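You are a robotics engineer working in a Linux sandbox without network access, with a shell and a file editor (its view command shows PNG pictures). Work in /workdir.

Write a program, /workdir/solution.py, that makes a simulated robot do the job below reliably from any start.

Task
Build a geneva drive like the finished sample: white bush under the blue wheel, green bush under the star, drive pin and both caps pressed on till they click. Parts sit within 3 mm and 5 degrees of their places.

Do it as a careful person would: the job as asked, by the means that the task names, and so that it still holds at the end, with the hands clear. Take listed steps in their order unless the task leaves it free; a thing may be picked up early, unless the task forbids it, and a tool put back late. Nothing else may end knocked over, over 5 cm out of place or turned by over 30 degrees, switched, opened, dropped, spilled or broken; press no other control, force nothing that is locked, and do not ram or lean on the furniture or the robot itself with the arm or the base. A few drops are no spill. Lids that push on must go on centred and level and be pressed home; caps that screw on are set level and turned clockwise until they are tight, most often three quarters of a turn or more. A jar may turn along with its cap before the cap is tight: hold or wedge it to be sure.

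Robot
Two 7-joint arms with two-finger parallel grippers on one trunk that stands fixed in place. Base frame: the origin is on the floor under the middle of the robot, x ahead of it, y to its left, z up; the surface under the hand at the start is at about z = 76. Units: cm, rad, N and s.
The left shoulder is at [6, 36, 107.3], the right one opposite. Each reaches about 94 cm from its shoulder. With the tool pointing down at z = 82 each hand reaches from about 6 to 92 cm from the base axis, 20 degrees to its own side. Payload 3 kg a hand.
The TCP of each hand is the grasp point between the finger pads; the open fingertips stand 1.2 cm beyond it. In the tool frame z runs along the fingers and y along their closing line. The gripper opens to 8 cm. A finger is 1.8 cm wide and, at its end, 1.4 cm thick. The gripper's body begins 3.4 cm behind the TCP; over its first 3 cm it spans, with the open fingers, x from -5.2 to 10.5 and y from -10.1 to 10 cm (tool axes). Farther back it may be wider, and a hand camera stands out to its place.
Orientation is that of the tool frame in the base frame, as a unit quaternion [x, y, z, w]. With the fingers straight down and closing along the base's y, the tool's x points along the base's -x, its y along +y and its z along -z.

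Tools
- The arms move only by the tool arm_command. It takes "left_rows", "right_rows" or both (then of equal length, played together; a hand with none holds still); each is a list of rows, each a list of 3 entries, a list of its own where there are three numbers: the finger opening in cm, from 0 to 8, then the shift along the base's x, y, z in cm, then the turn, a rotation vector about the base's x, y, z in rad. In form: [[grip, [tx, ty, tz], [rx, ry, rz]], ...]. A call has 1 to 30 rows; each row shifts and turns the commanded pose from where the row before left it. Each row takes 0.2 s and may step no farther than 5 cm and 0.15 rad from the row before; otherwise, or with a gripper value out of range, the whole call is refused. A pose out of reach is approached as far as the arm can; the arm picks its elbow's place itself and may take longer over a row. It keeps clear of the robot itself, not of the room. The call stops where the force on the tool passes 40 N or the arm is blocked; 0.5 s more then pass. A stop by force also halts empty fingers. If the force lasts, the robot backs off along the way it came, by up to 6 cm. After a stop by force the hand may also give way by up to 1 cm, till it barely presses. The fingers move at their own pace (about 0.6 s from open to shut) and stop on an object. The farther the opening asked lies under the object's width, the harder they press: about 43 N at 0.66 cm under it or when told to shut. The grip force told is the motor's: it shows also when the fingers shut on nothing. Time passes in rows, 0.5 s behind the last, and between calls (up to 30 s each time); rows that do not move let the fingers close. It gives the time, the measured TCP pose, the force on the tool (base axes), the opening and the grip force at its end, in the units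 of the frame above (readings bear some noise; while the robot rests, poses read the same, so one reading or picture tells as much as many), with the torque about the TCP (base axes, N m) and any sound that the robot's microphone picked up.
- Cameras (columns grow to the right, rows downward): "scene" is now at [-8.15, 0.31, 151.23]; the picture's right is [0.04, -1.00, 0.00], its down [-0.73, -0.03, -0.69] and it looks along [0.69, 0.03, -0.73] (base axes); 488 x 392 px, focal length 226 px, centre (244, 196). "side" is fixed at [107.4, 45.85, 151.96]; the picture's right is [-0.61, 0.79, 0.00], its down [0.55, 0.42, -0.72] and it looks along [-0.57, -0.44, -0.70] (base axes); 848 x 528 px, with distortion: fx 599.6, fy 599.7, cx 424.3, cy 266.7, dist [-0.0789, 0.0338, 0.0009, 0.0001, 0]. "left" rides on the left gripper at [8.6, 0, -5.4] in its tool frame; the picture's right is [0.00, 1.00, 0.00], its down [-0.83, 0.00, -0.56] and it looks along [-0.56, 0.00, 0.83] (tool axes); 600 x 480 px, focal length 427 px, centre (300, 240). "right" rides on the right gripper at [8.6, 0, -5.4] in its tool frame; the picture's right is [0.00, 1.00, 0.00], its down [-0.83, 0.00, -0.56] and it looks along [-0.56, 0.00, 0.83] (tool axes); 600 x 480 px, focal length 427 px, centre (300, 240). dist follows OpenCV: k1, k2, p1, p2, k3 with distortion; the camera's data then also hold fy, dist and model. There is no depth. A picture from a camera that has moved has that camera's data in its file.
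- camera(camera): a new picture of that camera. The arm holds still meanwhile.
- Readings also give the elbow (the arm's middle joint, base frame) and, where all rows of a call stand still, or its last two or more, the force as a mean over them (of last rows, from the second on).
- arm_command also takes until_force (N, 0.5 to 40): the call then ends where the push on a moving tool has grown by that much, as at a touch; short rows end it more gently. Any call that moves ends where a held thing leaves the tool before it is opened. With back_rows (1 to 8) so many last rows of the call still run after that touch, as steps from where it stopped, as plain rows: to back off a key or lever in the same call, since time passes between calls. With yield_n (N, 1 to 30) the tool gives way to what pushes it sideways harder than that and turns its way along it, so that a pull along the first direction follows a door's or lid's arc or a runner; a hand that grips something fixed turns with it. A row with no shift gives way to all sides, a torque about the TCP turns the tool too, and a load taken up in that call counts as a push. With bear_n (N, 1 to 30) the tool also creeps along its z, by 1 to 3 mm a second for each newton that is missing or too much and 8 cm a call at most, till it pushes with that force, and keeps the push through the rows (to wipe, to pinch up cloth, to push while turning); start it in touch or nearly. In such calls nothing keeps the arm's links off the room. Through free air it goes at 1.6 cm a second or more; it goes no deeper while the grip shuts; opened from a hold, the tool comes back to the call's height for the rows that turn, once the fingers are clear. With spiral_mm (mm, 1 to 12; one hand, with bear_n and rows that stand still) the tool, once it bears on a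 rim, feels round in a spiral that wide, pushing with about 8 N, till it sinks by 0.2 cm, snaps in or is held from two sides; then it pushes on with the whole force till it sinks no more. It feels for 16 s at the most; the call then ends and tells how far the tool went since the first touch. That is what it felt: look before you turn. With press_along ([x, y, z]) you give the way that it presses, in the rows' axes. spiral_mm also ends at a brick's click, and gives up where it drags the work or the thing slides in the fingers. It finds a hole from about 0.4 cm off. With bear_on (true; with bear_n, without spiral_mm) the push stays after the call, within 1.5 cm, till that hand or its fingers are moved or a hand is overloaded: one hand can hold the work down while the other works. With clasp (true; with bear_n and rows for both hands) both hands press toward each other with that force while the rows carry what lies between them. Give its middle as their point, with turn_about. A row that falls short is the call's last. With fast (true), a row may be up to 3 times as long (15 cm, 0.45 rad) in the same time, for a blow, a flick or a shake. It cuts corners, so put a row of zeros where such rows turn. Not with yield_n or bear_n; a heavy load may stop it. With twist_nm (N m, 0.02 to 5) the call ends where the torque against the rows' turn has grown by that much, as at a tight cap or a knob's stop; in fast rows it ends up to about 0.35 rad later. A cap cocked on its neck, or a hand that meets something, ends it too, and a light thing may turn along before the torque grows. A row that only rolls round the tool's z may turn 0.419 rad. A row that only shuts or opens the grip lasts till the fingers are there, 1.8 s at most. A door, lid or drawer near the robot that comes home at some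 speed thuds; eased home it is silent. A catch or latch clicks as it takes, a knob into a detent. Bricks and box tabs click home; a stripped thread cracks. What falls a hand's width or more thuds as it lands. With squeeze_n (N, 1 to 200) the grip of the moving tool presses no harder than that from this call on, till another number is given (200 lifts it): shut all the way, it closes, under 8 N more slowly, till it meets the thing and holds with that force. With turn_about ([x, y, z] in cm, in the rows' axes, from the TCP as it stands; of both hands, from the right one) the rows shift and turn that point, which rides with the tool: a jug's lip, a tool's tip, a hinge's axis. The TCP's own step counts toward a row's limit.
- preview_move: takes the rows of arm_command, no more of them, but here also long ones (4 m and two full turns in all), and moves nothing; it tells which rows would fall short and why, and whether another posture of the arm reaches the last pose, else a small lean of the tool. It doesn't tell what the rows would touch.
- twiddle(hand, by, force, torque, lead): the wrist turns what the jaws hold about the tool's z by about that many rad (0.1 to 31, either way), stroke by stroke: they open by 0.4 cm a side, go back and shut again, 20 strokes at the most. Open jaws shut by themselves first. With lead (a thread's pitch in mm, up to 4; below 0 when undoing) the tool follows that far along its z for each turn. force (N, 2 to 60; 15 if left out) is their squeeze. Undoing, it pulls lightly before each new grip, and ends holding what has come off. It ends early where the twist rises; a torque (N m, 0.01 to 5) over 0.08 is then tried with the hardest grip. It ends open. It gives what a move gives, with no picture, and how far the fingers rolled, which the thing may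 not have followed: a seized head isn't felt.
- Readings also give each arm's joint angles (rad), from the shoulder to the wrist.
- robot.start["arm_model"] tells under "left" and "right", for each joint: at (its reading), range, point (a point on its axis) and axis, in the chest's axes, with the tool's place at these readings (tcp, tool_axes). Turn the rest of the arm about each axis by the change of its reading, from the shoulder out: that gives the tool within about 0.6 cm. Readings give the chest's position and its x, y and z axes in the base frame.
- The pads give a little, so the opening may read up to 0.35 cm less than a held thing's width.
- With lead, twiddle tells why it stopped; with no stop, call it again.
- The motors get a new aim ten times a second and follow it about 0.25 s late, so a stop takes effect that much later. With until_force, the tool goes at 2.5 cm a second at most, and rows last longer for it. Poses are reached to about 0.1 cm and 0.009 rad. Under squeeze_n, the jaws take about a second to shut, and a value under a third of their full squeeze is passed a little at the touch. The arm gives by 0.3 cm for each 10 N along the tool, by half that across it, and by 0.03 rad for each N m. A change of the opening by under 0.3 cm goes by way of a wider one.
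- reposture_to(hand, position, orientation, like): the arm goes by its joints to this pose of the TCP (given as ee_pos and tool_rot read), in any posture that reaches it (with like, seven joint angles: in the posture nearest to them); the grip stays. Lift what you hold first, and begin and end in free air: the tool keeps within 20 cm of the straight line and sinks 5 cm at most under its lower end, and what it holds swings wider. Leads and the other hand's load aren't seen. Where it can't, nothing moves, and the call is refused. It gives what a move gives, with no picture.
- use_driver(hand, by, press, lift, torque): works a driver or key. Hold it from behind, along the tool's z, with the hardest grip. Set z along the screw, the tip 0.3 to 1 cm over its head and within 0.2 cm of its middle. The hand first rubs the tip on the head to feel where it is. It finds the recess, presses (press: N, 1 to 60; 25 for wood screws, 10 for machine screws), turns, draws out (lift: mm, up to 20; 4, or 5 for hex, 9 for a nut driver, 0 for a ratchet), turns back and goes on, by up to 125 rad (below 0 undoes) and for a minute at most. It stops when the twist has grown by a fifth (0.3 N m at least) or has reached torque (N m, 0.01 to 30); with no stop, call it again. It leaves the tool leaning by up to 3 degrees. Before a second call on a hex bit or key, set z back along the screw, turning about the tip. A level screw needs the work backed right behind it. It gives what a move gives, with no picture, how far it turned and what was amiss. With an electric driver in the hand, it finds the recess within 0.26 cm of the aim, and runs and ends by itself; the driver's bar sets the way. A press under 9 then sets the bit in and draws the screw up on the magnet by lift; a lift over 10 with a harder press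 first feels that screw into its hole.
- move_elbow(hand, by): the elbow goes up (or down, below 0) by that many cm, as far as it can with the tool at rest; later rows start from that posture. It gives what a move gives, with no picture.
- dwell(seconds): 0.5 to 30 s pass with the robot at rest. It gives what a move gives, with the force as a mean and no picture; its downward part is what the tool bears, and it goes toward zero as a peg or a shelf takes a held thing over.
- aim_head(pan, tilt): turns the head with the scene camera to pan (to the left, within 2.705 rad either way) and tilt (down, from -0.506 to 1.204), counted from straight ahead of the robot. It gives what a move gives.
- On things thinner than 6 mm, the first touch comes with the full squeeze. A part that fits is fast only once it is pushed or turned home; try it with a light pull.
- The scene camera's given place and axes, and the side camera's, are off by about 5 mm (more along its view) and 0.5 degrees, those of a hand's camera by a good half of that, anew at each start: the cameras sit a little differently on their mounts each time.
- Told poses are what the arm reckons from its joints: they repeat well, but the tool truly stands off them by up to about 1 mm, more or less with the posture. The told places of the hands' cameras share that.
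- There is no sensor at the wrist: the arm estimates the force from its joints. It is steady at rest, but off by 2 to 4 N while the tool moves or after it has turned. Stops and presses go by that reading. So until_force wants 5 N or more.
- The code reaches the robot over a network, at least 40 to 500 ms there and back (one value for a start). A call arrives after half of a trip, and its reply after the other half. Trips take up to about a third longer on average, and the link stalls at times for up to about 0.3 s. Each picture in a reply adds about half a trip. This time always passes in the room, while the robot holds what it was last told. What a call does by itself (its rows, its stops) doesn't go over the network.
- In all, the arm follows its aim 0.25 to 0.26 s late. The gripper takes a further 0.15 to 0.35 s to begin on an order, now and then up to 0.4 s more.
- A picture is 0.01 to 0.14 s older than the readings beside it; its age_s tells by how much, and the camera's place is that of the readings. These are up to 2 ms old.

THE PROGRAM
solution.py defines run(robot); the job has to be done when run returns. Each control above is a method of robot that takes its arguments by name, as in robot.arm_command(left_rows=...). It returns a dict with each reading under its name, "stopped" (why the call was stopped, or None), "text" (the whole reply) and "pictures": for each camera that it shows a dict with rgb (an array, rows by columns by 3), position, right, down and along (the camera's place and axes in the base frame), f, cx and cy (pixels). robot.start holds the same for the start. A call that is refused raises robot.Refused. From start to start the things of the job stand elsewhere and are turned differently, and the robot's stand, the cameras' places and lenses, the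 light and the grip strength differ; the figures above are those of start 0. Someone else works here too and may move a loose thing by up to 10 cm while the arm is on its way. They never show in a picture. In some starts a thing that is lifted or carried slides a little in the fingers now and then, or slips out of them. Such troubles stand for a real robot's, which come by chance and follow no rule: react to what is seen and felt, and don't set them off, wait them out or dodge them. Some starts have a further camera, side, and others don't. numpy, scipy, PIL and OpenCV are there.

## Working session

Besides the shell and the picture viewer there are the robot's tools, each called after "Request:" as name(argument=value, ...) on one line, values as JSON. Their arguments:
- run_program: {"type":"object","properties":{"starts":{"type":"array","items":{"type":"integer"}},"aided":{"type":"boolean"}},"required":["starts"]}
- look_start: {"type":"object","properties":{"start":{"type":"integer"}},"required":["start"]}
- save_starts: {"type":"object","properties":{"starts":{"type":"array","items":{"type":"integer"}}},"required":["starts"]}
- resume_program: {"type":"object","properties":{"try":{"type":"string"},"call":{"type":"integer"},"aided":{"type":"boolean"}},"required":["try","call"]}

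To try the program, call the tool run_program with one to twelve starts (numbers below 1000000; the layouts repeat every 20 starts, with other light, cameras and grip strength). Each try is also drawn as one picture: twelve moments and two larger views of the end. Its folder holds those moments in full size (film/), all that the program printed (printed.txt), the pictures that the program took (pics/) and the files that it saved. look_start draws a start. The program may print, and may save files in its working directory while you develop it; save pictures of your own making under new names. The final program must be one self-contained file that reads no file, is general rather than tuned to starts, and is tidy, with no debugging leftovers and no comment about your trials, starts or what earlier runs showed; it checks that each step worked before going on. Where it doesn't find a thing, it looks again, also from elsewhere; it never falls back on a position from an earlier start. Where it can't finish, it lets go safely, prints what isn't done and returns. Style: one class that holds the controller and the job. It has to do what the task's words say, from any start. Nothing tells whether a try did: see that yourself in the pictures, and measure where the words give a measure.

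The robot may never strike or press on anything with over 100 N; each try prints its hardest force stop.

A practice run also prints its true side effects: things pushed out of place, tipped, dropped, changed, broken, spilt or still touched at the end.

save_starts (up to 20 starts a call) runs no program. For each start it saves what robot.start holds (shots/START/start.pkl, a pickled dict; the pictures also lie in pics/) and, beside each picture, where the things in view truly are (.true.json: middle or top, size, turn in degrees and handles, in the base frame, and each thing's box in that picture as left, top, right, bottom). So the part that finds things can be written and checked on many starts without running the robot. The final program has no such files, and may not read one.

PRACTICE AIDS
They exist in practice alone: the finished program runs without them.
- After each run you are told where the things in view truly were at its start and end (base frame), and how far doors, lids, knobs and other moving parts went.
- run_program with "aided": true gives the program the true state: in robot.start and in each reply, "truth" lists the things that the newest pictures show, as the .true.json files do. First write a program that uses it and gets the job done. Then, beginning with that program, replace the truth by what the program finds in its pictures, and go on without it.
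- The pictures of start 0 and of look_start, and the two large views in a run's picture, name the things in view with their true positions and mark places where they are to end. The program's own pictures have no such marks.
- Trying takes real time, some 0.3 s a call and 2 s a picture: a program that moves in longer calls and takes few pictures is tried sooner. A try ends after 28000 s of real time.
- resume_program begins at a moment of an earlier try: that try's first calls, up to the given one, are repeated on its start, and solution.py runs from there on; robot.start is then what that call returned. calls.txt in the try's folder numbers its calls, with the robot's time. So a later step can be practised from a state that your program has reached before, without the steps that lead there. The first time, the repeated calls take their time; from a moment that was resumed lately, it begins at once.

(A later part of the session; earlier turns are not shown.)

```bash
cd /workdir/dev; cat p5_job.py
```

```text
# --------------------------------------------------------------------------------------- job

class GenevaDriveBuilder:
    """Moves the robot and does the job. One hand works at a time while the other is parked."""

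    ATTEMPTS = 9
    TOUCH, PRESS = 11, 16

    def __init__(self, robot):
        self.robot, self.reading = robot, robot.start
        self.hand, self.opening, self.clicks = None, 8.0, 0
        self.load, self.hold, self.width = None, None, 0.0
        self.mounts, self.boards = {}, {}
        self.parts = parts_in_order()
        self.wheel, self.star, self.pin = (self.parts[i] for i in (1, 3, 4))
        self.pin_rest = thing("pin rest", PIN_REST, "slate")
        self.sample, self.sample_parts = None, []

    # Moving

    def read(self, name):
        return np.array(self.reading[f"{self.hand}_{name}"], float)

    def tool(self):
        return frame(self.read("ee_pos"), Rotation.from_quat(self.read("tool_rot")).as_rotvec())

    def rows_through(self, poses, step, swing=0.145):
        rows = []
        for here, there in zip([self.tool(), *poses], poses):
            shift, turn = there[:3, 3] - here[:3, 3], turn_between(here, there)
            count = int(max(norm(shift) / step, norm(turn) / swing)) + 1
            rows += [[float(self.opening), (shift / count).tolist(), (turn / count).tolist()]] * count
        return rows

    def move(self, *poses, step=3.0, rest=0, **options):
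        """Takes the tool through the poses, then rests for some rows. False if it was stopped."""
        rows = self.rows_through(poses, step) + [[float(self.opening), [0, 0, 0], [0, 0, 0]]] * rest
        for first in range(0, len(rows), 30):
            self.reading = self.robot.arm_command(**{f"{self.hand}_rows": rows[first:first + 30]}, **options)
            self.clicks += any(word in str(self.reading.get("heard")) for word in ("snap", "click"))
            if self.reading["stopped"]:
                return False
        return True

    def lower(self, goal, force, step=0.4):
        """Goes down to goal, or till the tool bears at one height twice: the force is an estimate."""
        stopped_at = np.inf
        for _ in range(5):
            if self.move(goal, step=step, until_force=force):
                return True
            if stopped_at - self.tool()[2, 3] < 0.1 or (self.load and not self.holds()):
                break
            stopped_at = self.tool()[2, 3]
        return False

    def set_fingers(self, opening):
        self.opening = opening
        self.move(rest=3)

    def raised(self, tool):
        """The tool pose lifted till hand and load pass over all that stands on the bench."""
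        points = [placed(tool, hand_points(self.opening)), posture(self.hand, tool).wrist - 7.5 * UP]
        points = np.vstack(points + ([placed(tool @ self.hold, self.load.hull)] if self.load else []))
        behind = placed(inv(self.board), points)[:, 0] > 18.5 if self.boards else False
        return shifted(tool, UP * max(0, (self.table + np.where(behind, 18, 8.8) - points[:, 2]).max()))

    def travel(self, goal, rest=0):
        """Lifts the tool, takes it across and lowers it to goal. False if it was stopped."""
        way = [self.raised(pose) for pose in sweep(self.hand, self.tool(), goal)]
        return self.move(way[0], *way, goal, rest=rest)

    def park(self):
        self.travel(frame((38, 44 * SIDE[self.hand], self.table + 26)) @ DOWN)

    def use(self, hand):
        if hand != self.hand:
            if self.hand:
                self.park()
            self.hand, self.opening = hand, 8.0

    # What is known of the bench, as the hand at work has measured it

    @property
    def board(self):
        return self.boards.get(self.hand, next(iter(self.boards.values())))

    @property
    def table(self):
        return self.board[2, 3] - BOARD_THICKNESS if self.boards else 76.0

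    def others(self, item):
        return [other for other in (*self.parts, self.pin_rest, *self.sample_parts)
                if other is not item and other.pose is not None]

    def obstacles(self, part):
        """Table, boards, shafts and things, and the room behind the board, which is kept out of."""
        boards = [self.board] + ([] if self.sample is None else [self.sample])
        solids = [(self.board, (200, 200), 0, -50, -BOARD_THICKNESS)]
        solids += [(board, BOARD_HALF, 0, -50, 0) for board in boards]
        solids += [(self.board @ frame((*shaft, 0)), (0, 0), 0.5, 0, SHAFT_HEIGHT)
                   for shaft in (WHEEL_SHAFT, STAR_SHAFT)]
        solids += [(self.board @ frame((behind + 50, 0, 0)), (50, 200), 0, -50, top)
                   for behind, top in ((12.3, 0), (16, 5.2), (24, 22))]
        return solids + [solid for other in self.others(part) for solid in solids_of(other)]

    def on_free_table(self, point):
        """Whether the point is over the table round the board, and over neither board."""
        x, y, _ = placed(inv(self.board), point)
        boards = [self.board] + ([] if self.sample is None else [self.sample])
        return (-26 < x < 16 and abs(y) < 45
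                and gaps_to([(board, BOARD_HALF, 0, -9, 9) for board in boards], point[None]).min() > 0)

    # Looking

    def look(self):
        picture = self.robot.camera(camera=self.hand)["pictures"][self.hand]
        axes = np.transpose([picture[name] for name in ("right", "down", "along")])
        camera = frame(picture["position"], Rotation.from_matrix(axes).as_rotvec())
        if self.hand not in self.mounts:
            told = inv(self.tool()) @ camera
            self.mounts[self.hand] = Record(told=told, true=told.copy())
        mount = self.mounts[self.hand]
        tool = camera @ inv(mount.told)
        tool[:3, 3] = self.read("ee_pos")
        return make_view(picture, tool, mount.true, float(self.read("gripper_width")), self.table)

    def look_from(self, target, distance, yaw, pitch):
        self.opening = 8.0
        self.travel(self.raised(viewpoint(self.hand, target, distance, yaw, pitch)), rest=3)
        return self.look()

    def look_down(self, target, distance=48):
        return self.look_from(np.array([*target[:2], self.table]), distance, 0, 0.35)

    def look_around(self, target, stations=((22, 1.3, 0), (22, -0.8, 0), (22, -2.9, 0))):
        return [self.look_from(target, distance, bearing(self.hand, target) + SIDE[self.hand] * yaw, pitch)
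                for distance, yaw, pitch in stations]

    def note_standing(self, view, items):
        """Brings up to date the places of those things that the view shows standing on the table."""
        for item in items:
            others = self.others(item)
            twins = [other.pose[:3, 3] for other in others if other.shape is item.shape]
            poses = [pose for pose in find_standing(view, item, self.table)
                     if self.on_free_table(pose[:3, 3]) and all(norm(pose[:3, 3] - twin) > 1.2 for twin in twins)]
            last = self.board if item.pose is None else item.pose
            if poses:
                pose = min(poses, key=lambda pose: norm((pose - last)[:2, 3]))
                if item.pose is None or norm((pose - last)[:2, 3]) < 12:
                    item.pose = pose

    def measure_board(self, board):
        """Calibrates the hand's camera on the board, and so places the board for this hand."""
        stations = ((34, 0, 0.15), (22, 1.5, 0), (21, 0, -0.3), (21, -1.5, 0), (22, -2.9, 0), (22, -2.9, 0.45))
        for _ in range(3):
            measured, misfit = calibrate(self.look_around(board[:3, 3], stations), board)
            if misfit < 0.6:
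                self.boards[self.hand] = measured
                return measured
            del self.mounts[self.hand]
        raise RuntimeError("the board can't be measured")

    def survey(self):
        self.use("left")
        self.use("right")
        for target in ((66, 0), (60, 15), (60, -20), (75, 5), (45, 0)):
            board = find_board(self.look_down(target), (*target, self.table + BOARD_THICKNESS), 35, False)
            if board is not None:
                break
        else:
            raise RuntimeError("the board isn't to be seen")
        views = []
        for hand, beside in (("right", -14), ("left", 24)):
            self.use(hand)
            board = self.measure_board(board)
            views.append(self.look_down(placed(board, (0, beside, 0))))
        self.sample = find_board(views[-1], placed(board, (0, 30, 0)), 35, True)
        if self.sample is None:
            self.sample = find_board(self.look_down(placed(board, (2, 38, 0))), placed(board, (0, 30, 0)), 35, True)
        if self.sample is not None:
            self.sample_parts = parts_in_order()
            for part in self.sample_parts:
                part.pose = self.sample @ part.seat
        for view in views:
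            self.note_standing(view, [item for item in (*self.parts, self.pin_rest) if item.pose is None])
        for part in self.parts:
            if part.pose is None:
                self.search(part, placed(board, (0, 5, 0)))

    def search(self, part, last_seen):
        """Looks for a part where it was last and then all over the bench, and finds how it lies."""
        part.pose = None
        lookouts = [last_seen, *placed(self.board, [(-10, 15, 0), (-10, -15, 0), (8, -18, 0), (8, 22, 0)])]
        for lookout in lookouts:
            self.use(self.nearer_hand(lookout))
            view = self.look_down(lookout, 42)
            known = [pixels_of(view, placed(other.pose, other.middle))
                     for other in self.others(part) if other.shape is part.shape]
            spots = [point_at(view, pixel, self.table + 1.5) for pixel in patches(view, part)
                     if all(norm(pixel - twin) > view.scale for twin in known)]
            spots = [spot for spot in spots if in_sight(view, spot) and -26 < placed(inv(self.board), spot)[0] < 16]
            for spot in sorted(spots, key=lambda spot: norm(spot - last_seen))[:3]:
                self.use(self.nearer_hand(spot))
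                part.pose = find_fallen(self.look_around(spot), part, self.table, self.others(part))
                if part.pose is not None:
                    return
        raise RuntimeError(f"the {part.name} isn't to be seen")

    def nearer_hand(self, point):
        return min(SIDE, key=lambda hand: norm(point - shoulder_of(hand)) - 8 * (hand == self.hand))

    def follow_board(self):
        """Finds the board again after it has slid, and carries what is fitted on it along."""
        old = self.board
        pose = find_board(self.look_down(old[:3, 3], 38), old[:3, 3], 15, self.star.fitted)
        pose = old if pose is None else shifted(pose, UP * (old - pose)[2, 3])
        views = self.look_around(pose[:3, 3])
        fitted = [Record(shape=part.shape, pose=pose @ inv(old) @ part.pose) for part in self.parts if part.fitted]
        slide = refine(views, BOARD_TOP, pose, [0.5, 0.5, 1e-3, 1e-5, 1e-5, 0.05], (8, 5, 3, 2), fitted) @ inv(old)
        self.boards = {hand: slide @ board for hand, board in self.boards.items()}
        for part in self.parts:
            if part.fitted:
                part.pose = slide @ part.pose
        return views

    def seat_of(self, part):
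        seat = self.board @ part.seat
        if part is self.pin:
            seat[:2, 3] = placed(self.wheel.pose, (CRANK, 0, 0))[:2]
        return seat

    def find_on_seat(self, part, views):
        """Measures a part on its shaft or in its hole. Gives how far aside it seems to stand."""
        seat, others = self.seat_of(part), self.others(part)
        spin = 0.05 if part.symmetry else 1e-4
        pose = likeliest(views, part, [shifted(seat, UP * up) for up in np.arange(0, part.entry, 0.1)], others)
        if part.symmetry:
            pose = likeliest(views, part, [pose @ frame(turn=UP * turn) for turn in np.arange(-0.48, 0.5, 0.04)], others)
        part.pose = refine(views, part.shape, pose, [0.01, 0.01, 0.3, 1e-4, 1e-4, spin], others=others)
        if likeness(views, part, part.pose, others) < RECOGNISED:
            return np.inf
        free = refine(views, part.shape, part.pose, [0.2, 0.2, 0.05, 1e-4, 1e-4, spin], others=others)
        return norm((free - seat)[:2, 3])

    def check_seat(self, part, last_seen):
        """Finds out where a part is after it was let go over its seat."""
        view = self.look()
        if self.find_on_seat(part, [view]) > 0.15 or not self.is_seated(part):
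            if self.find_on_seat(part, self.follow_board()) > 0.3:
                self.search(part, last_seen)

    def is_seated(self, part, height=0.25):
        offset = inv(self.seat_of(part)) @ part.pose
        facing = not part.symmetry or abs(wrapped(yaw_of(offset), part.symmetry)) < 0.45
        return norm(offset[:2, 3]) < 0.3 and abs(offset[2, 3]) < height and tilt_of(offset) < 0.15 and facing

    # Planning

    def in_reach(self, way):
        self.use(way.hand)
        pick, place = way.start @ way.grasp, shifted(way.goal, UP * way.drop) @ way.grasp
        stops = [self.tool(), self.raised(pick), pick, self.raised(pick), self.raised(place), place]
        poses = []
        for start, end in zip(stops, stops[1:]):
            leg = sweep(self.hand, start, end)
            poses += [leg[len(leg) * fifth // 5 - 1] for fifth in range(1, 6) if len(leg) * fifth >= 5]
        rows = self.rows_through(poses, np.inf, np.inf)
        return "short" not in self.robot.preview_move(**{f"{self.hand}_rows": rows})["text"]

    def ways_to_seat(self, part, pose, margin=0.15):
        poses = [pose, flipped(part, pose)] if part.drops[0] and tilt_of(pose) > 1.0 else [pose]
        return sorted((way for each in poses for way in transfers(part, each, self.seat_of(part), part.drops,
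                                                                  self.obstacles(part), margin)),
                      key=lambda way: way.cost)

    def free_spot(self, part):
        """A place on the table in front of the board with room round it."""
        spots = placed(self.board, list(product((-13, -15.5, -18), range(-24, 25, 2), [0.5 - BOARD_THICKNESS])))
        solids = self.obstacles(part)[1:]
        return max(spots, key=lambda spot: min(part.radius + 5, gaps_to(solids, spot[None]).min())
                   - 0.1 * abs(spot[1])) - 0.5 * UP

    def choices(self, part):
        """Lists of ways to carry the part: to its seat, then to where it is better taken from."""
        for margin in (0.15, 0.55):
            yield self.put_on, self.ways_to_seat(part, part.pose, margin)
        spot, solids, tilt = self.free_spot(part), self.obstacles(part), tilt_of(part.pose)
        yield self.set_down, transfers(part, part.pose, frame(spot), (0,), solids)
        if tilt > 1.0:
            for by_ends, axis in product((False, True), np.array([(1, 0, 0), (-1, 0, 0), (0, 1, 0), (0, -1, 0)])):
                if self.ways_to_seat(part, resting(part, spot, axis * TURN / 4)):
                    goal = resting(part, spot, axis * (1.95 if tilt > 2.4 else TURN / 4))
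                    yield self.set_down, transfers(part, part.pose, goal, (0, 0.3, 0.6), solids, by_ends=by_ends)

    # Handling

    def holds(self):
        return -0.4 < self.read("gripper_width") - self.width < 0.2

    def is_as_planned(self, part, way, view):
        """Checks from close by that the part and its neighbours lie as the way takes them to."""
        standing = [item for item in (*self.parts, self.pin_rest) if item.pose is None
                    or tilt_of(item.pose) < 0.1 and item.pose[2, 3] < self.table + 0.5]
        self.note_standing(view, standing)
        if all(item is not part for item in standing):
            part.pose = refine([view], part.shape, slid_to_fit(view, part, way.start, 0.5)[1],
                               [0.3, 0.3, 0.01, 1e-3, 1e-3, 0.05], others=self.others(part), pivot=part.middle)
        if likeness([view], part, part.pose, self.others(part)) < RECOGNISED:
            self.search(part, way.start[:3, 3])
            return False
        room = gaps_to(self.obstacles(part), placed(part.pose @ way.grasp, hand_points(self.opening))).min()
        return (room > 0.02 and norm((part.pose - way.start)[:3, 3]) < 1
                and norm(turn_between(way.start, part.pose)) < 0.15)

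    def pick(self, part, way):
        """Grips the part and measures how it sits in the fingers. False if it isn't held."""
        part.pose, self.width, self.opening = way.start, way.width, way.width + 1.2
        self.travel(self.raised(way.start @ way.grasp), rest=3)
        if not self.is_as_planned(part, way, self.look()):
            return False
        tool = part.pose @ way.grasp
        self.move(shifted(tool, UP * 3.2), step=2)
        self.lower(tool, self.TOUCH, 0.5)
        arrived = norm((self.tool() - tool)[:3, 3]) < 0.45
        if arrived:
            self.set_fingers(0)
        if not (arrived and self.holds()):
            self.let_go()
            self.search(part, way.start[:3, 3])
            return False
        view = self.look()
        hold = inv(view.tool) @ part.pose
        grip = placed(hold, UP * part.grip)
        if way.width == part.width:
            hold = shifted(turned(hold, hold[1, 2] * np.cross((0, 1, 0), hold[:3, 2]), grip), (0, -grip[1], 0))
        part.pose = refine([view], part.shape, view.tool @ hold,
                           [0.1, 0.1, 0.002, 1e-4, 1e-4, 0.02 if part.symmetry else 1e-4], (6, 3, 2))
        self.load, self.hold = part, inv(view.tool) @ part.pose
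        return True

    def let_go(self):
        self.set_fingers(min(8, max(self.width + 0.7, self.opening)))
        self.load = None
        self.move(self.raised(shifted(self.tool(), UP * 6)), step=2, rest=3)

    def set_down(self, part, way=None):
        """Sets the held part down at the way's goal, or where it came from, and finds it there."""
        pose = way.goal if way else part.pose
        if self.travel(shifted(pose, 2 * UP) @ inv(self.hold)):
            self.lower(pose @ inv(self.hold), self.TOUCH)
        last_seen = (self.tool() @ self.hold)[:3, 3]
        self.let_go()
        self.search(part, last_seen)

    def check_hold(self, part, view):
        """Measures anew how the part sits in the fingers. False if it isn't recognised there."""
        spin = 0.05 if part.symmetry else 1e-4
        pose = likeliest([view], part, [shifted(view.tool @ self.hold, UP * up) for up in np.arange(-1.32, 0.6, 0.06)])
        if part.symmetry:
            pose = likeliest([view], part, [pose @ frame(turn=UP * turn) for turn in np.arange(-0.3, 0.31, 0.03)])
        slid = refine([view], part.shape, pose, [0.002, 0.002, 0.3, 1e-4, 1e-4, spin])
        askew = refine([view], part.shape, slid_to_fit(view, part, slid, 0.8)[1], [0.3, 0.3, 0.3, 0.1, 0.1, spin],
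                       (12, 8, 5, 3, 2, 2), pivot=UP * part.grip)
        mark, pose = best_of([(likeness([view], part, slid) + 0.1, slid), (likeness([view], part, askew), askew)])
        if mark > RECOGNISED:
            self.hold = inv(view.tool) @ pose
        return mark > RECOGNISED

    def put_on(self, part, way):
        """Carries the held part over its seat, lowers or presses it home, lets go and looks."""
        seat, engaged = way.goal.copy(), False
        for _ in range(3):
            seat[:3, 3] = self.seat_of(part)[:3, 3]
            if self.travel(shifted(seat, UP * (part.entry + 1.3)) @ inv(self.hold), rest=3) and self.holds():
                view = self.look()
                if self.check_hold(part, view):
                    if part is self.pin:
                        seat[:2, 3] = self.pin_hole(view)[:2]
                    engaged = self.insert(part, seat, way.drop)
            if engaged or not self.holds():
                break
        else:
            self.set_down(part)
            return
        if part is self.pin and part.clicked:
            self.turn_crank()
        last_seen = (self.tool() @ self.hold)[:3, 3]
        self.let_go()
        if engaged:
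            self.check_seat(part, last_seen)
        else:
            self.search(part, last_seen)

    def pin_hole(self, view):
        others = [part for part in self.parts if part.fitted and part is not self.wheel]
        others.append(Record(shape=DRIVE_PIN, pose=view.tool @ self.hold))
        pose = likeliest([view], self.wheel, [self.wheel.pose @ frame(turn=UP * turn)
                                              for turn in np.arange(-0.6, 0.61, 0.03)], others)
        self.wheel.pose = refine([view], DRIVE_WHEEL, pose, [0.1, 0.1, 0.01, 1e-4, 1e-4, 0.05], others=others)
        return placed(self.wheel.pose, (CRANK, 0, 0))

    def insert(self, part, seat, drop):
        """Lowers the part onto its seat, feeling for the bore if it catches. True once it is on."""
        tool, clicks = seat @ inv(self.hold), self.clicks
        depth, force, step = (-1.5, self.PRESS, 0.25) if part.clicks else (drop, self.TOUCH, 0.4)

        def short():
            return (self.tool() - tool)[2, 3]

        def is_on():
            return self.clicks > clicks or short() < part.entry - 0.45

        for above in (0.8, 0.35):
            self.lower(shifted(tool, UP * (part.entry + above)), self.TOUCH, 0.7)
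        if not self.move(shifted(tool, UP * depth), step=step, until_force=force) and self.clicks == clicks:
            self.lower(shifted(tool, UP * depth), force + 3, step)
        if not is_on() and self.holds():
            self.move(rest=30, spiral_mm=4, bear_n=force, press_along=[0, 0, -1])
        part.clicked = part.clicks and self.clicks > clicks
        if part.clicks and not part.clicked and self.holds() and self.check_hold(part, self.look()):
            tool = seat @ inv(self.hold)
        return is_on()

    def crank_error(self, pin):
        """How far the wheel has to turn for the pin to come from this pose to its place."""
        x, y, _ = placed(inv(self.board @ self.wheel.seat), pin[:3, 3])
        return -np.arctan2(y, x)

    def turn_crank(self):
        """Turns the wheel to its place by the pin, which stands in it and is held."""
        for _ in range(3):
            pin = self.tool() @ self.hold
            angle, arm = self.crank_error(pin), (pin - self.board @ self.wheel.seat)[:3, 3]
            if abs(angle) > 0.03:
                steps = np.linspace(0, angle, int(abs(angle) / 0.12) + 2)[1:]
                self.move(*(shifted(self.tool(), placed(frame(turn=UP * step), arm) - arm) for step in steps),
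                          until_force=self.PRESS)
        self.note_crank(self.tool() @ self.hold)

    def note_crank(self, pin):
        self.wheel.pose = self.board @ self.wheel.seat @ frame(turn=-UP * self.crank_error(pin))

    def push_home(self, part, way):
        """Presses on the top of a pin or cap that is on but hasn't clicked, with shut fingers."""
        tool, clicks = way.goal @ way.grasp, self.clicks
        tool[:3, 3] = placed(self.seat_of(part), UP * part.height) - 1.2 * tool[:3, 2]
        self.opening = 0.0
        self.travel(shifted(tool, UP * (part.entry + 1)), rest=3)
        self.lower(shifted(tool, -1.5 * UP), 1.6 * self.PRESS, 0.25)
        part.clicked = self.clicks > clicks or (self.tool() - tool)[2, 3] < 0.1
        self.move(shifted(self.tool(), UP * 5))
        self.set_fingers(8.0)
        self.check_seat(part, part.pose[:3, 3])

    # The job

    def fit(self, part):
        for _ in range(self.ATTEMPTS):
            if self.is_seated(part) and part.clicked == part.clicks:
                part.fitted = True
                return
            place, way = next(((place, way) for place, ways in self.choices(part)
                               for way in ways[:8] if self.in_reach(way)), (None, None))
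            if way is None:
                raise RuntimeError(f"the {part.name} lies where no hand can take it")
            if part.clicks and self.is_seated(part, part.entry + 0.1):
                self.push_home(part, way)
            elif self.pick(part, way):
                place(part, way)
        raise RuntimeError(f"the {part.name} doesn't go on")

    def inspect(self):
        """Checks the whole drive from three sides, and turns the wheel by its pin if it is off."""
        for _ in range(4):
            views = self.follow_board()
            pose = likeliest(views, self.pin, [turned(self.pin.pose, UP * turn, self.wheel.pose[:3, 3])
                                               for turn in np.arange(-1.2, 1.2, 0.03)], self.others(self.pin))
            self.pin.pose = refine(views, DRIVE_PIN, pose, [0.3, 0.3, 0.1, 1e-4, 1e-4, 1e-4],
                                   others=self.others(self.pin))
            self.note_crank(self.pin.pose)
            amiss = [part for part in (self.wheel, *self.parts[3:])
                     if self.find_on_seat(part, views) > 0.3 or not self.is_seated(part)]
            for part in amiss:
                part.fitted = False
                self.search(part, part.pose[:3, 3])
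                self.fit(part)
            if not amiss and abs(self.crank_error(self.pin.pose)) < 0.045:
                return
            for way in self.ways_to_seat(self.pin, self.pin.pose)[:0 if amiss else 1]:
                self.use(way.hand)
                if self.pick(self.pin, way):
                    self.turn_crank()
                    self.let_go()
        raise RuntimeError("the drive doesn't stand as the sample does")

    def run(self):
        try:
            self.survey()
            for part in self.parts:
                self.fit(part)
            self.inspect()
        except (RuntimeError, self.robot.Refused) as trouble:
            left = ", ".join(part.name for part in self.parts if not part.fitted) or "the last check"
            print(f"Stopped: {trouble}. Not done: {left}.")
            if self.load:
                self.travel(shifted(self.load.pose, 2 * UP) @ inv(self.hold))
                self.lower(self.load.pose @ inv(self.hold), self.TOUCH)
                self.let_go()
        self.opening = 8.0
        self.park()


def run(robot):
    GenevaDriveBuilder(robot).run()
```

```bash
cd /workdir/dev; cat harness.py build.py lib.py data.py x1.py x2.py mont.py; ls ../runs | tail -20
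```

```text
# ================= dev harness =================
import pickle, time, traceback, functools
np.set_printoptions(precision=2, suppress=True, linewidth=200)
LOG = open('log.txt', 'w')
TN = {'white bush':'short bush','blue wheel':'drive wheel','green bush':'long bush','star':'star wheel','drive pin':'drive pin',"wheel's cap":'shaft cap',"star's cap":'shaft cap','pin rest':'pin rest'}
def log(*a): print(*a, file=LOG, flush=True)
def ps(p): return 'None' if p is None else '%s t%.0f y%.1f' % (p[:3,3], np.degrees(tilt_of(p)), np.degrees(yaw_of(p)))
_lk = likeness; LAST = []
def likeness(*a, **k):
    r = _lk(*a, **k); LAST.append(round(float(r), 2)); return r
_cal = calibrate
def calibrate(v, b):
    r = _cal(v, b); log('cal', ps(r[0]), round(r[1], 2), v[0].mount[:3, 3]); return r
_tr = transfers
def transfers(part, *a, **k):
    t = time.process_time(); r = _tr(part, *a, **k)
    log('plan', part.name, '%.1fs' % (time.process_time() - t), ['%s %.1f lean %.2f drop %s' % (w.hand[0], w.cost, tilt_of(w.grasp @ DOWN), w.drop) for w in r[:2]]); return r
class Spy:
    def __init__(s, robot): s.r = robot; s.start = robot.start; s.Refused = robot.Refused; s.truth = robot.start.get('truth'); s.n = 0
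    def __getattr__(s, name):
        def call(**k):
            s.n += 1; r = getattr(s.r, name)(**k)
            if name == 'camera': s.truth = r.get('truth'); s.pic = r['pictures'][k['camera']]
            elif name == 'arm_command':
                h = 'left' if 'left_rows' in k else 'right'; o = {a: b for a, b in k.items() if 'rows' not in a}
                if r['stopped'] or r.get('heard') or 'bear_n' in o or (o and VERBOSE):
                    log('    #%d' % s.n, r['t'], o, r[h + '_ee_pos'], 'F', r[h + '_ft_force'], 'w', r[h + '_gripper_width'], r.get('heard') or '', (r['stopped'] or '')[11:75])
                if 'spiral_mm' in o: log('     ', [l for l in r['text'].split('\n') if not l.startswith(('left', 'right', 'chest', 'head', 't:', 'truth'))][:2])
            elif name == 'preview_move': 'short' in r['text'] and log('    preview', r['text'][:200])
            return r
        return call
VERBOSE = False
class Dev(GenevaDriveBuilder):
    def look(s):
        v = super().look(); d = dict(s.robot.pic); import sys
        d.update(rgb=cv2.imencode('.png', d['rgb'])[1], truth=s.robot.truth, hand=s.hand, tool=v.tool, mount=v.mount.copy(), opening=v.opening, table=s.table,
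                 board=s.boards.get(s.hand), hold=s.hold, poses=[p.pose for p in s.parts])
        f = sys._getframe(1)
        while f.f_code.co_name.startswith(('look', '<', 'wrap')): f = f.f_back
        pickle.dump(d, open('shot_%03d_%s.pkl' % (s.robot.n, f.f_code.co_name), 'wb'))
        return v
    def err(s, part, pose):
        T = [x for x in s.robot.truth or [] if x['name'] == TN[part.name]]
        if pose is None or not T: return ps(pose) + (' TRUE %s' % [(x['centre'], x['tilt']) for x in T] if T else '')
        c = placed(pose, UP * (part.height / 2)); x = min(T, key=lambda x: norm(c - x['centre']))
        return ps(pose) + ' err %s tt%s' % (c - x['centre'], x['tilt']) + (' yerr %.1f' % np.degrees(wrapped(yaw_of(pose) - np.radians(x['yaw'] + (30 if part.symmetry < 2 else 0)), part.symmetry)) if part.symmetry else '')
def spy(name, after):
    base = getattr(GenevaDriveBuilder, name, None)
    def wrap(s, *a, **k):
        r = base(s, *a, **k); log(' #%d t%.0f %s' % (s.robot.n, s.reading['t'], s.hand[0]), name, r if isinstance(r, (bool, np.bool_)) else round(r, 2) if isinstance(r, float) else '', after(s, r, *a), 'L', LAST[-2:]); LAST.clear(); return r
    if base: setattr(Dev, name, wrap)
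spy('survey', lambda s, r: 'sample ' + ps(s.sample) + ''.join('\n   ' + p.name + ' ' + ps(p.pose) for p in (*s.parts, s.pin_rest)))
spy('pick', lambda s, r, p, w: s.err(p, s.tool() @ s.hold if r else p.pose) + (' hold %s w %.2f f %.0f' % (placed(s.hold, UP * p.grip), s.read('gripper_width'), s.read('gripper_force')) if r else ''))
spy('check_hold', lambda s, r, p, *a: s.err(p, s.tool() @ s.hold) + ' hold %s' % placed(s.hold, UP * p.grip))
spy('insert', lambda s, r, p, seat, *a: 'off %s' % ((s.tool() @ s.hold - seat)[:3, 3]))
spy('pin_hole', lambda s, r, *a: s.err(s.parts[1], s.parts[1].pose))
spy('find_on_seat', lambda s, r, p, *a: s.err(p, p.pose) + ' off %s' % ((p.pose - s.seat_of(p))[:3, 3]))
for _n in ('search', 'set_down', 'push_home'): spy(_n, lambda s, r, p, *a: s.err(p, p.pose))
spy('turn_crank', lambda s, r, *a: ps(s.wheel.pose))
spy('follow_board', lambda s, r: ps(s.board))
spy('inspect', lambda s, r: s.err(s.wheel, s.wheel.pose))
def run(robot):
    try: Dev(Spy(robot)).run(); log('cpu', time.process_time())
    except Exception: log(traceback.format_exc()); print(traceback.format_exc()[-600:])
import glob,sys
s=''.join(open(f).read() for f in sorted(glob.glob('/workdir/dev/p[0-9]_*.py')))
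for a in sys.argv[1:]: s+=open(f'/workdir/dev/{a}.py').read()
compile(s,'s','exec'); open('/workdir/solution.py','w').write(s); print(len(s.split('\n')),'lines')
import os,glob
_here=os.path.dirname(os.path.abspath(__file__))
for _f in sorted(glob.glob(_here+'/p[0-9]_*.py')): exec(compile(open(_f).read(),_f,'exec'))
from data import *
from mont import mont
np.set_printoptions(precision=3,suppress=True,linewidth=170)
_a=0.5972
NOM=np.eye(4); NOM[:3,:3]=np.array([[0,1,0],[-np.cos(_a),0,-np.sin(_a)],[-np.sin(_a),0,np.cos(_a)]]).T; NOM[:3,3]=[8.62,0,-5.41]
def view_of(d,mount,mode='b'):
    h=d['hand']; cam=np.eye(4); cam[:3,:3]=Rotation.from_matrix(np.array([d['right'],d['down'],d['along']]).T).as_matrix(); cam[:3,3]=d['position']
    tool=cam@inv(NOM)
    if mode=='b': tool[:3,3]=d['last'][h+'_ee_pos']
    v=make_view(d,tool,mount,d['last'][h+'_gripper_width'],76.); v.d=d
    return v
def draw(v,items,scale=3,half=None,centre=None):
    im=cv2.resize(v.d['rgb'][...,::-1],None,fx=scale,fy=scale,interpolation=cv2.INTER_CUBIC); allp=[]
    for shape,pose in items:
        e=trace(v,shape,pose); allp.append(e.pixels)
        for u,s in zip(e.pixels,e.weights>.5): cv2.circle(im,tuple(int(a) for a in np.round((u+.5)*scale-.5)),1,(0,255,0) if s else (255,0,255),-1)
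    if half:
        P=np.vstack(allp) if len(np.vstack(allp)) else np.array([[300,240]]); c=((P.min(0)+P.max(0))/2*scale).astype(int) if centre is None else (np.array(centre)*scale).astype(int)
        im=cv2.getRectSubPix(im,(2*half,2*half),(float(c[0])+.5,float(c[1])+.5))
    return im
import pickle,glob,cv2,numpy as np
def load(f):
    d=pickle.load(open(f,'rb'))
    if d['rgb'].ndim<3: d['rgb']=cv2.imdecode(d['rgb'],1)
    d['file']=f
    return d
def shots(run,pat='*'): return [load(f) for f in sorted(glob.glob(f'{run}/shot_*_{pat}.pkl'))]
def true(d,name): return [x for x in d['truth'] if x['name']==name]
VERBOSE=True
_sv=Dev.survey
def _s(s):
    s.robot.preview_move(left_rows=[[8,[5,0,-5],[0,0,0]],[8,[0,0,0],[0,0,.5]]])
    s.robot.preview_move(left_rows=[[8,[5,0,-5],[0,0,0]],[8,[70,0,0],[0,0,.5]],[8,[-70,0,0],[0,0,3.5]]])
    _sv(s)
Dev.survey=_s
def _run(s):
    s.use('left'); s.use('right')
    def raw(d,n=1,rest=0,**k):
        s.reading=s.robot.arm_command(right_rows=[[8,[x/n for x in d],[0,0,0]]]*n+[[8,[0,0,0],[0,0,0]]]*rest,**k); return s.read('ee_pos')
    for at,yaw in (((70,-3,90),0),((60,16,90),1.2),((75,6,90),.3)):
        s.park(); g=frame(at,UP*yaw)@DOWN; s.travel(g); p0=s.read('ee_pos'); c=np.zeros(3)
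        def show(tag,L): print(tag,' '.join('(%d %d %d)'%tuple(np.round(100*x)) for x in L))
        def seq(d,n,**k):
            L=[]
            for _ in range(n): c[:]+=d; L.append(raw(d,**k)-p0-c)
            return L
        print('err',p0-at); show('rest',seq([0,0,0],4))
        show('down',seq([0,0,-.3],3,until_force=9)); show('rest',seq([0,0,0],3))
        show('+x',seq([.05,0,0],3)); show('-x',seq([-.05,0,0],4)); show('rest',seq([0,0,0],2))
        show('+y',seq([0,.05,0],3)); show('-y',seq([0,-.05,0],4)); show('rest',seq([0,0,0],2))
        show('down',seq([0,0,-.3],4))
Dev.run=_run
import sys,cv2,numpy as np
def mont(files,out,cols=3,scale=1.0,crop=None):
    ims=[]
    for f in files:
        im=cv2.imread(f) if isinstance(f,str) else f
        if crop: im=im[crop[1]:crop[3],crop[0]:crop[2]]
        im=cv2.resize(im,None,fx=scale,fy=scale,interpolation=cv2.INTER_CUBIC if scale>1 else cv2.INTER_AREA)
        if isinstance(f,str): cv2.putText(im,f[-28:],(3,12),0,0.4,(0,255,255),1)
        ims.append(im)
    h=max(i.shape[0] for i in ims); w=max(i.shape[1] for i in ims)
    rows=(len(ims)+cols-1)//cols
    M=np.zeros((rows*h,cols*w,3),np.uint8)
    for k,i in enumerate(ims): M[k//cols*h:k//cols*h+i.shape[0],k%cols*w:k%cols*w+i.shape[1]]=i
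    cv2.imwrite(out,M)
if __name__=='__main__':
    mont(sys.argv[4:],sys.argv[1],int(sys.argv[2]),float(sys.argv[3]))
002_start0
003_start2
004_start0
004_start1
004_start11
004_start17
004_start3
004_start9
005_start4
005_start5
006_start5
007_start17
007_start4
007_start6
007_start7
007_start8
007_start9
```

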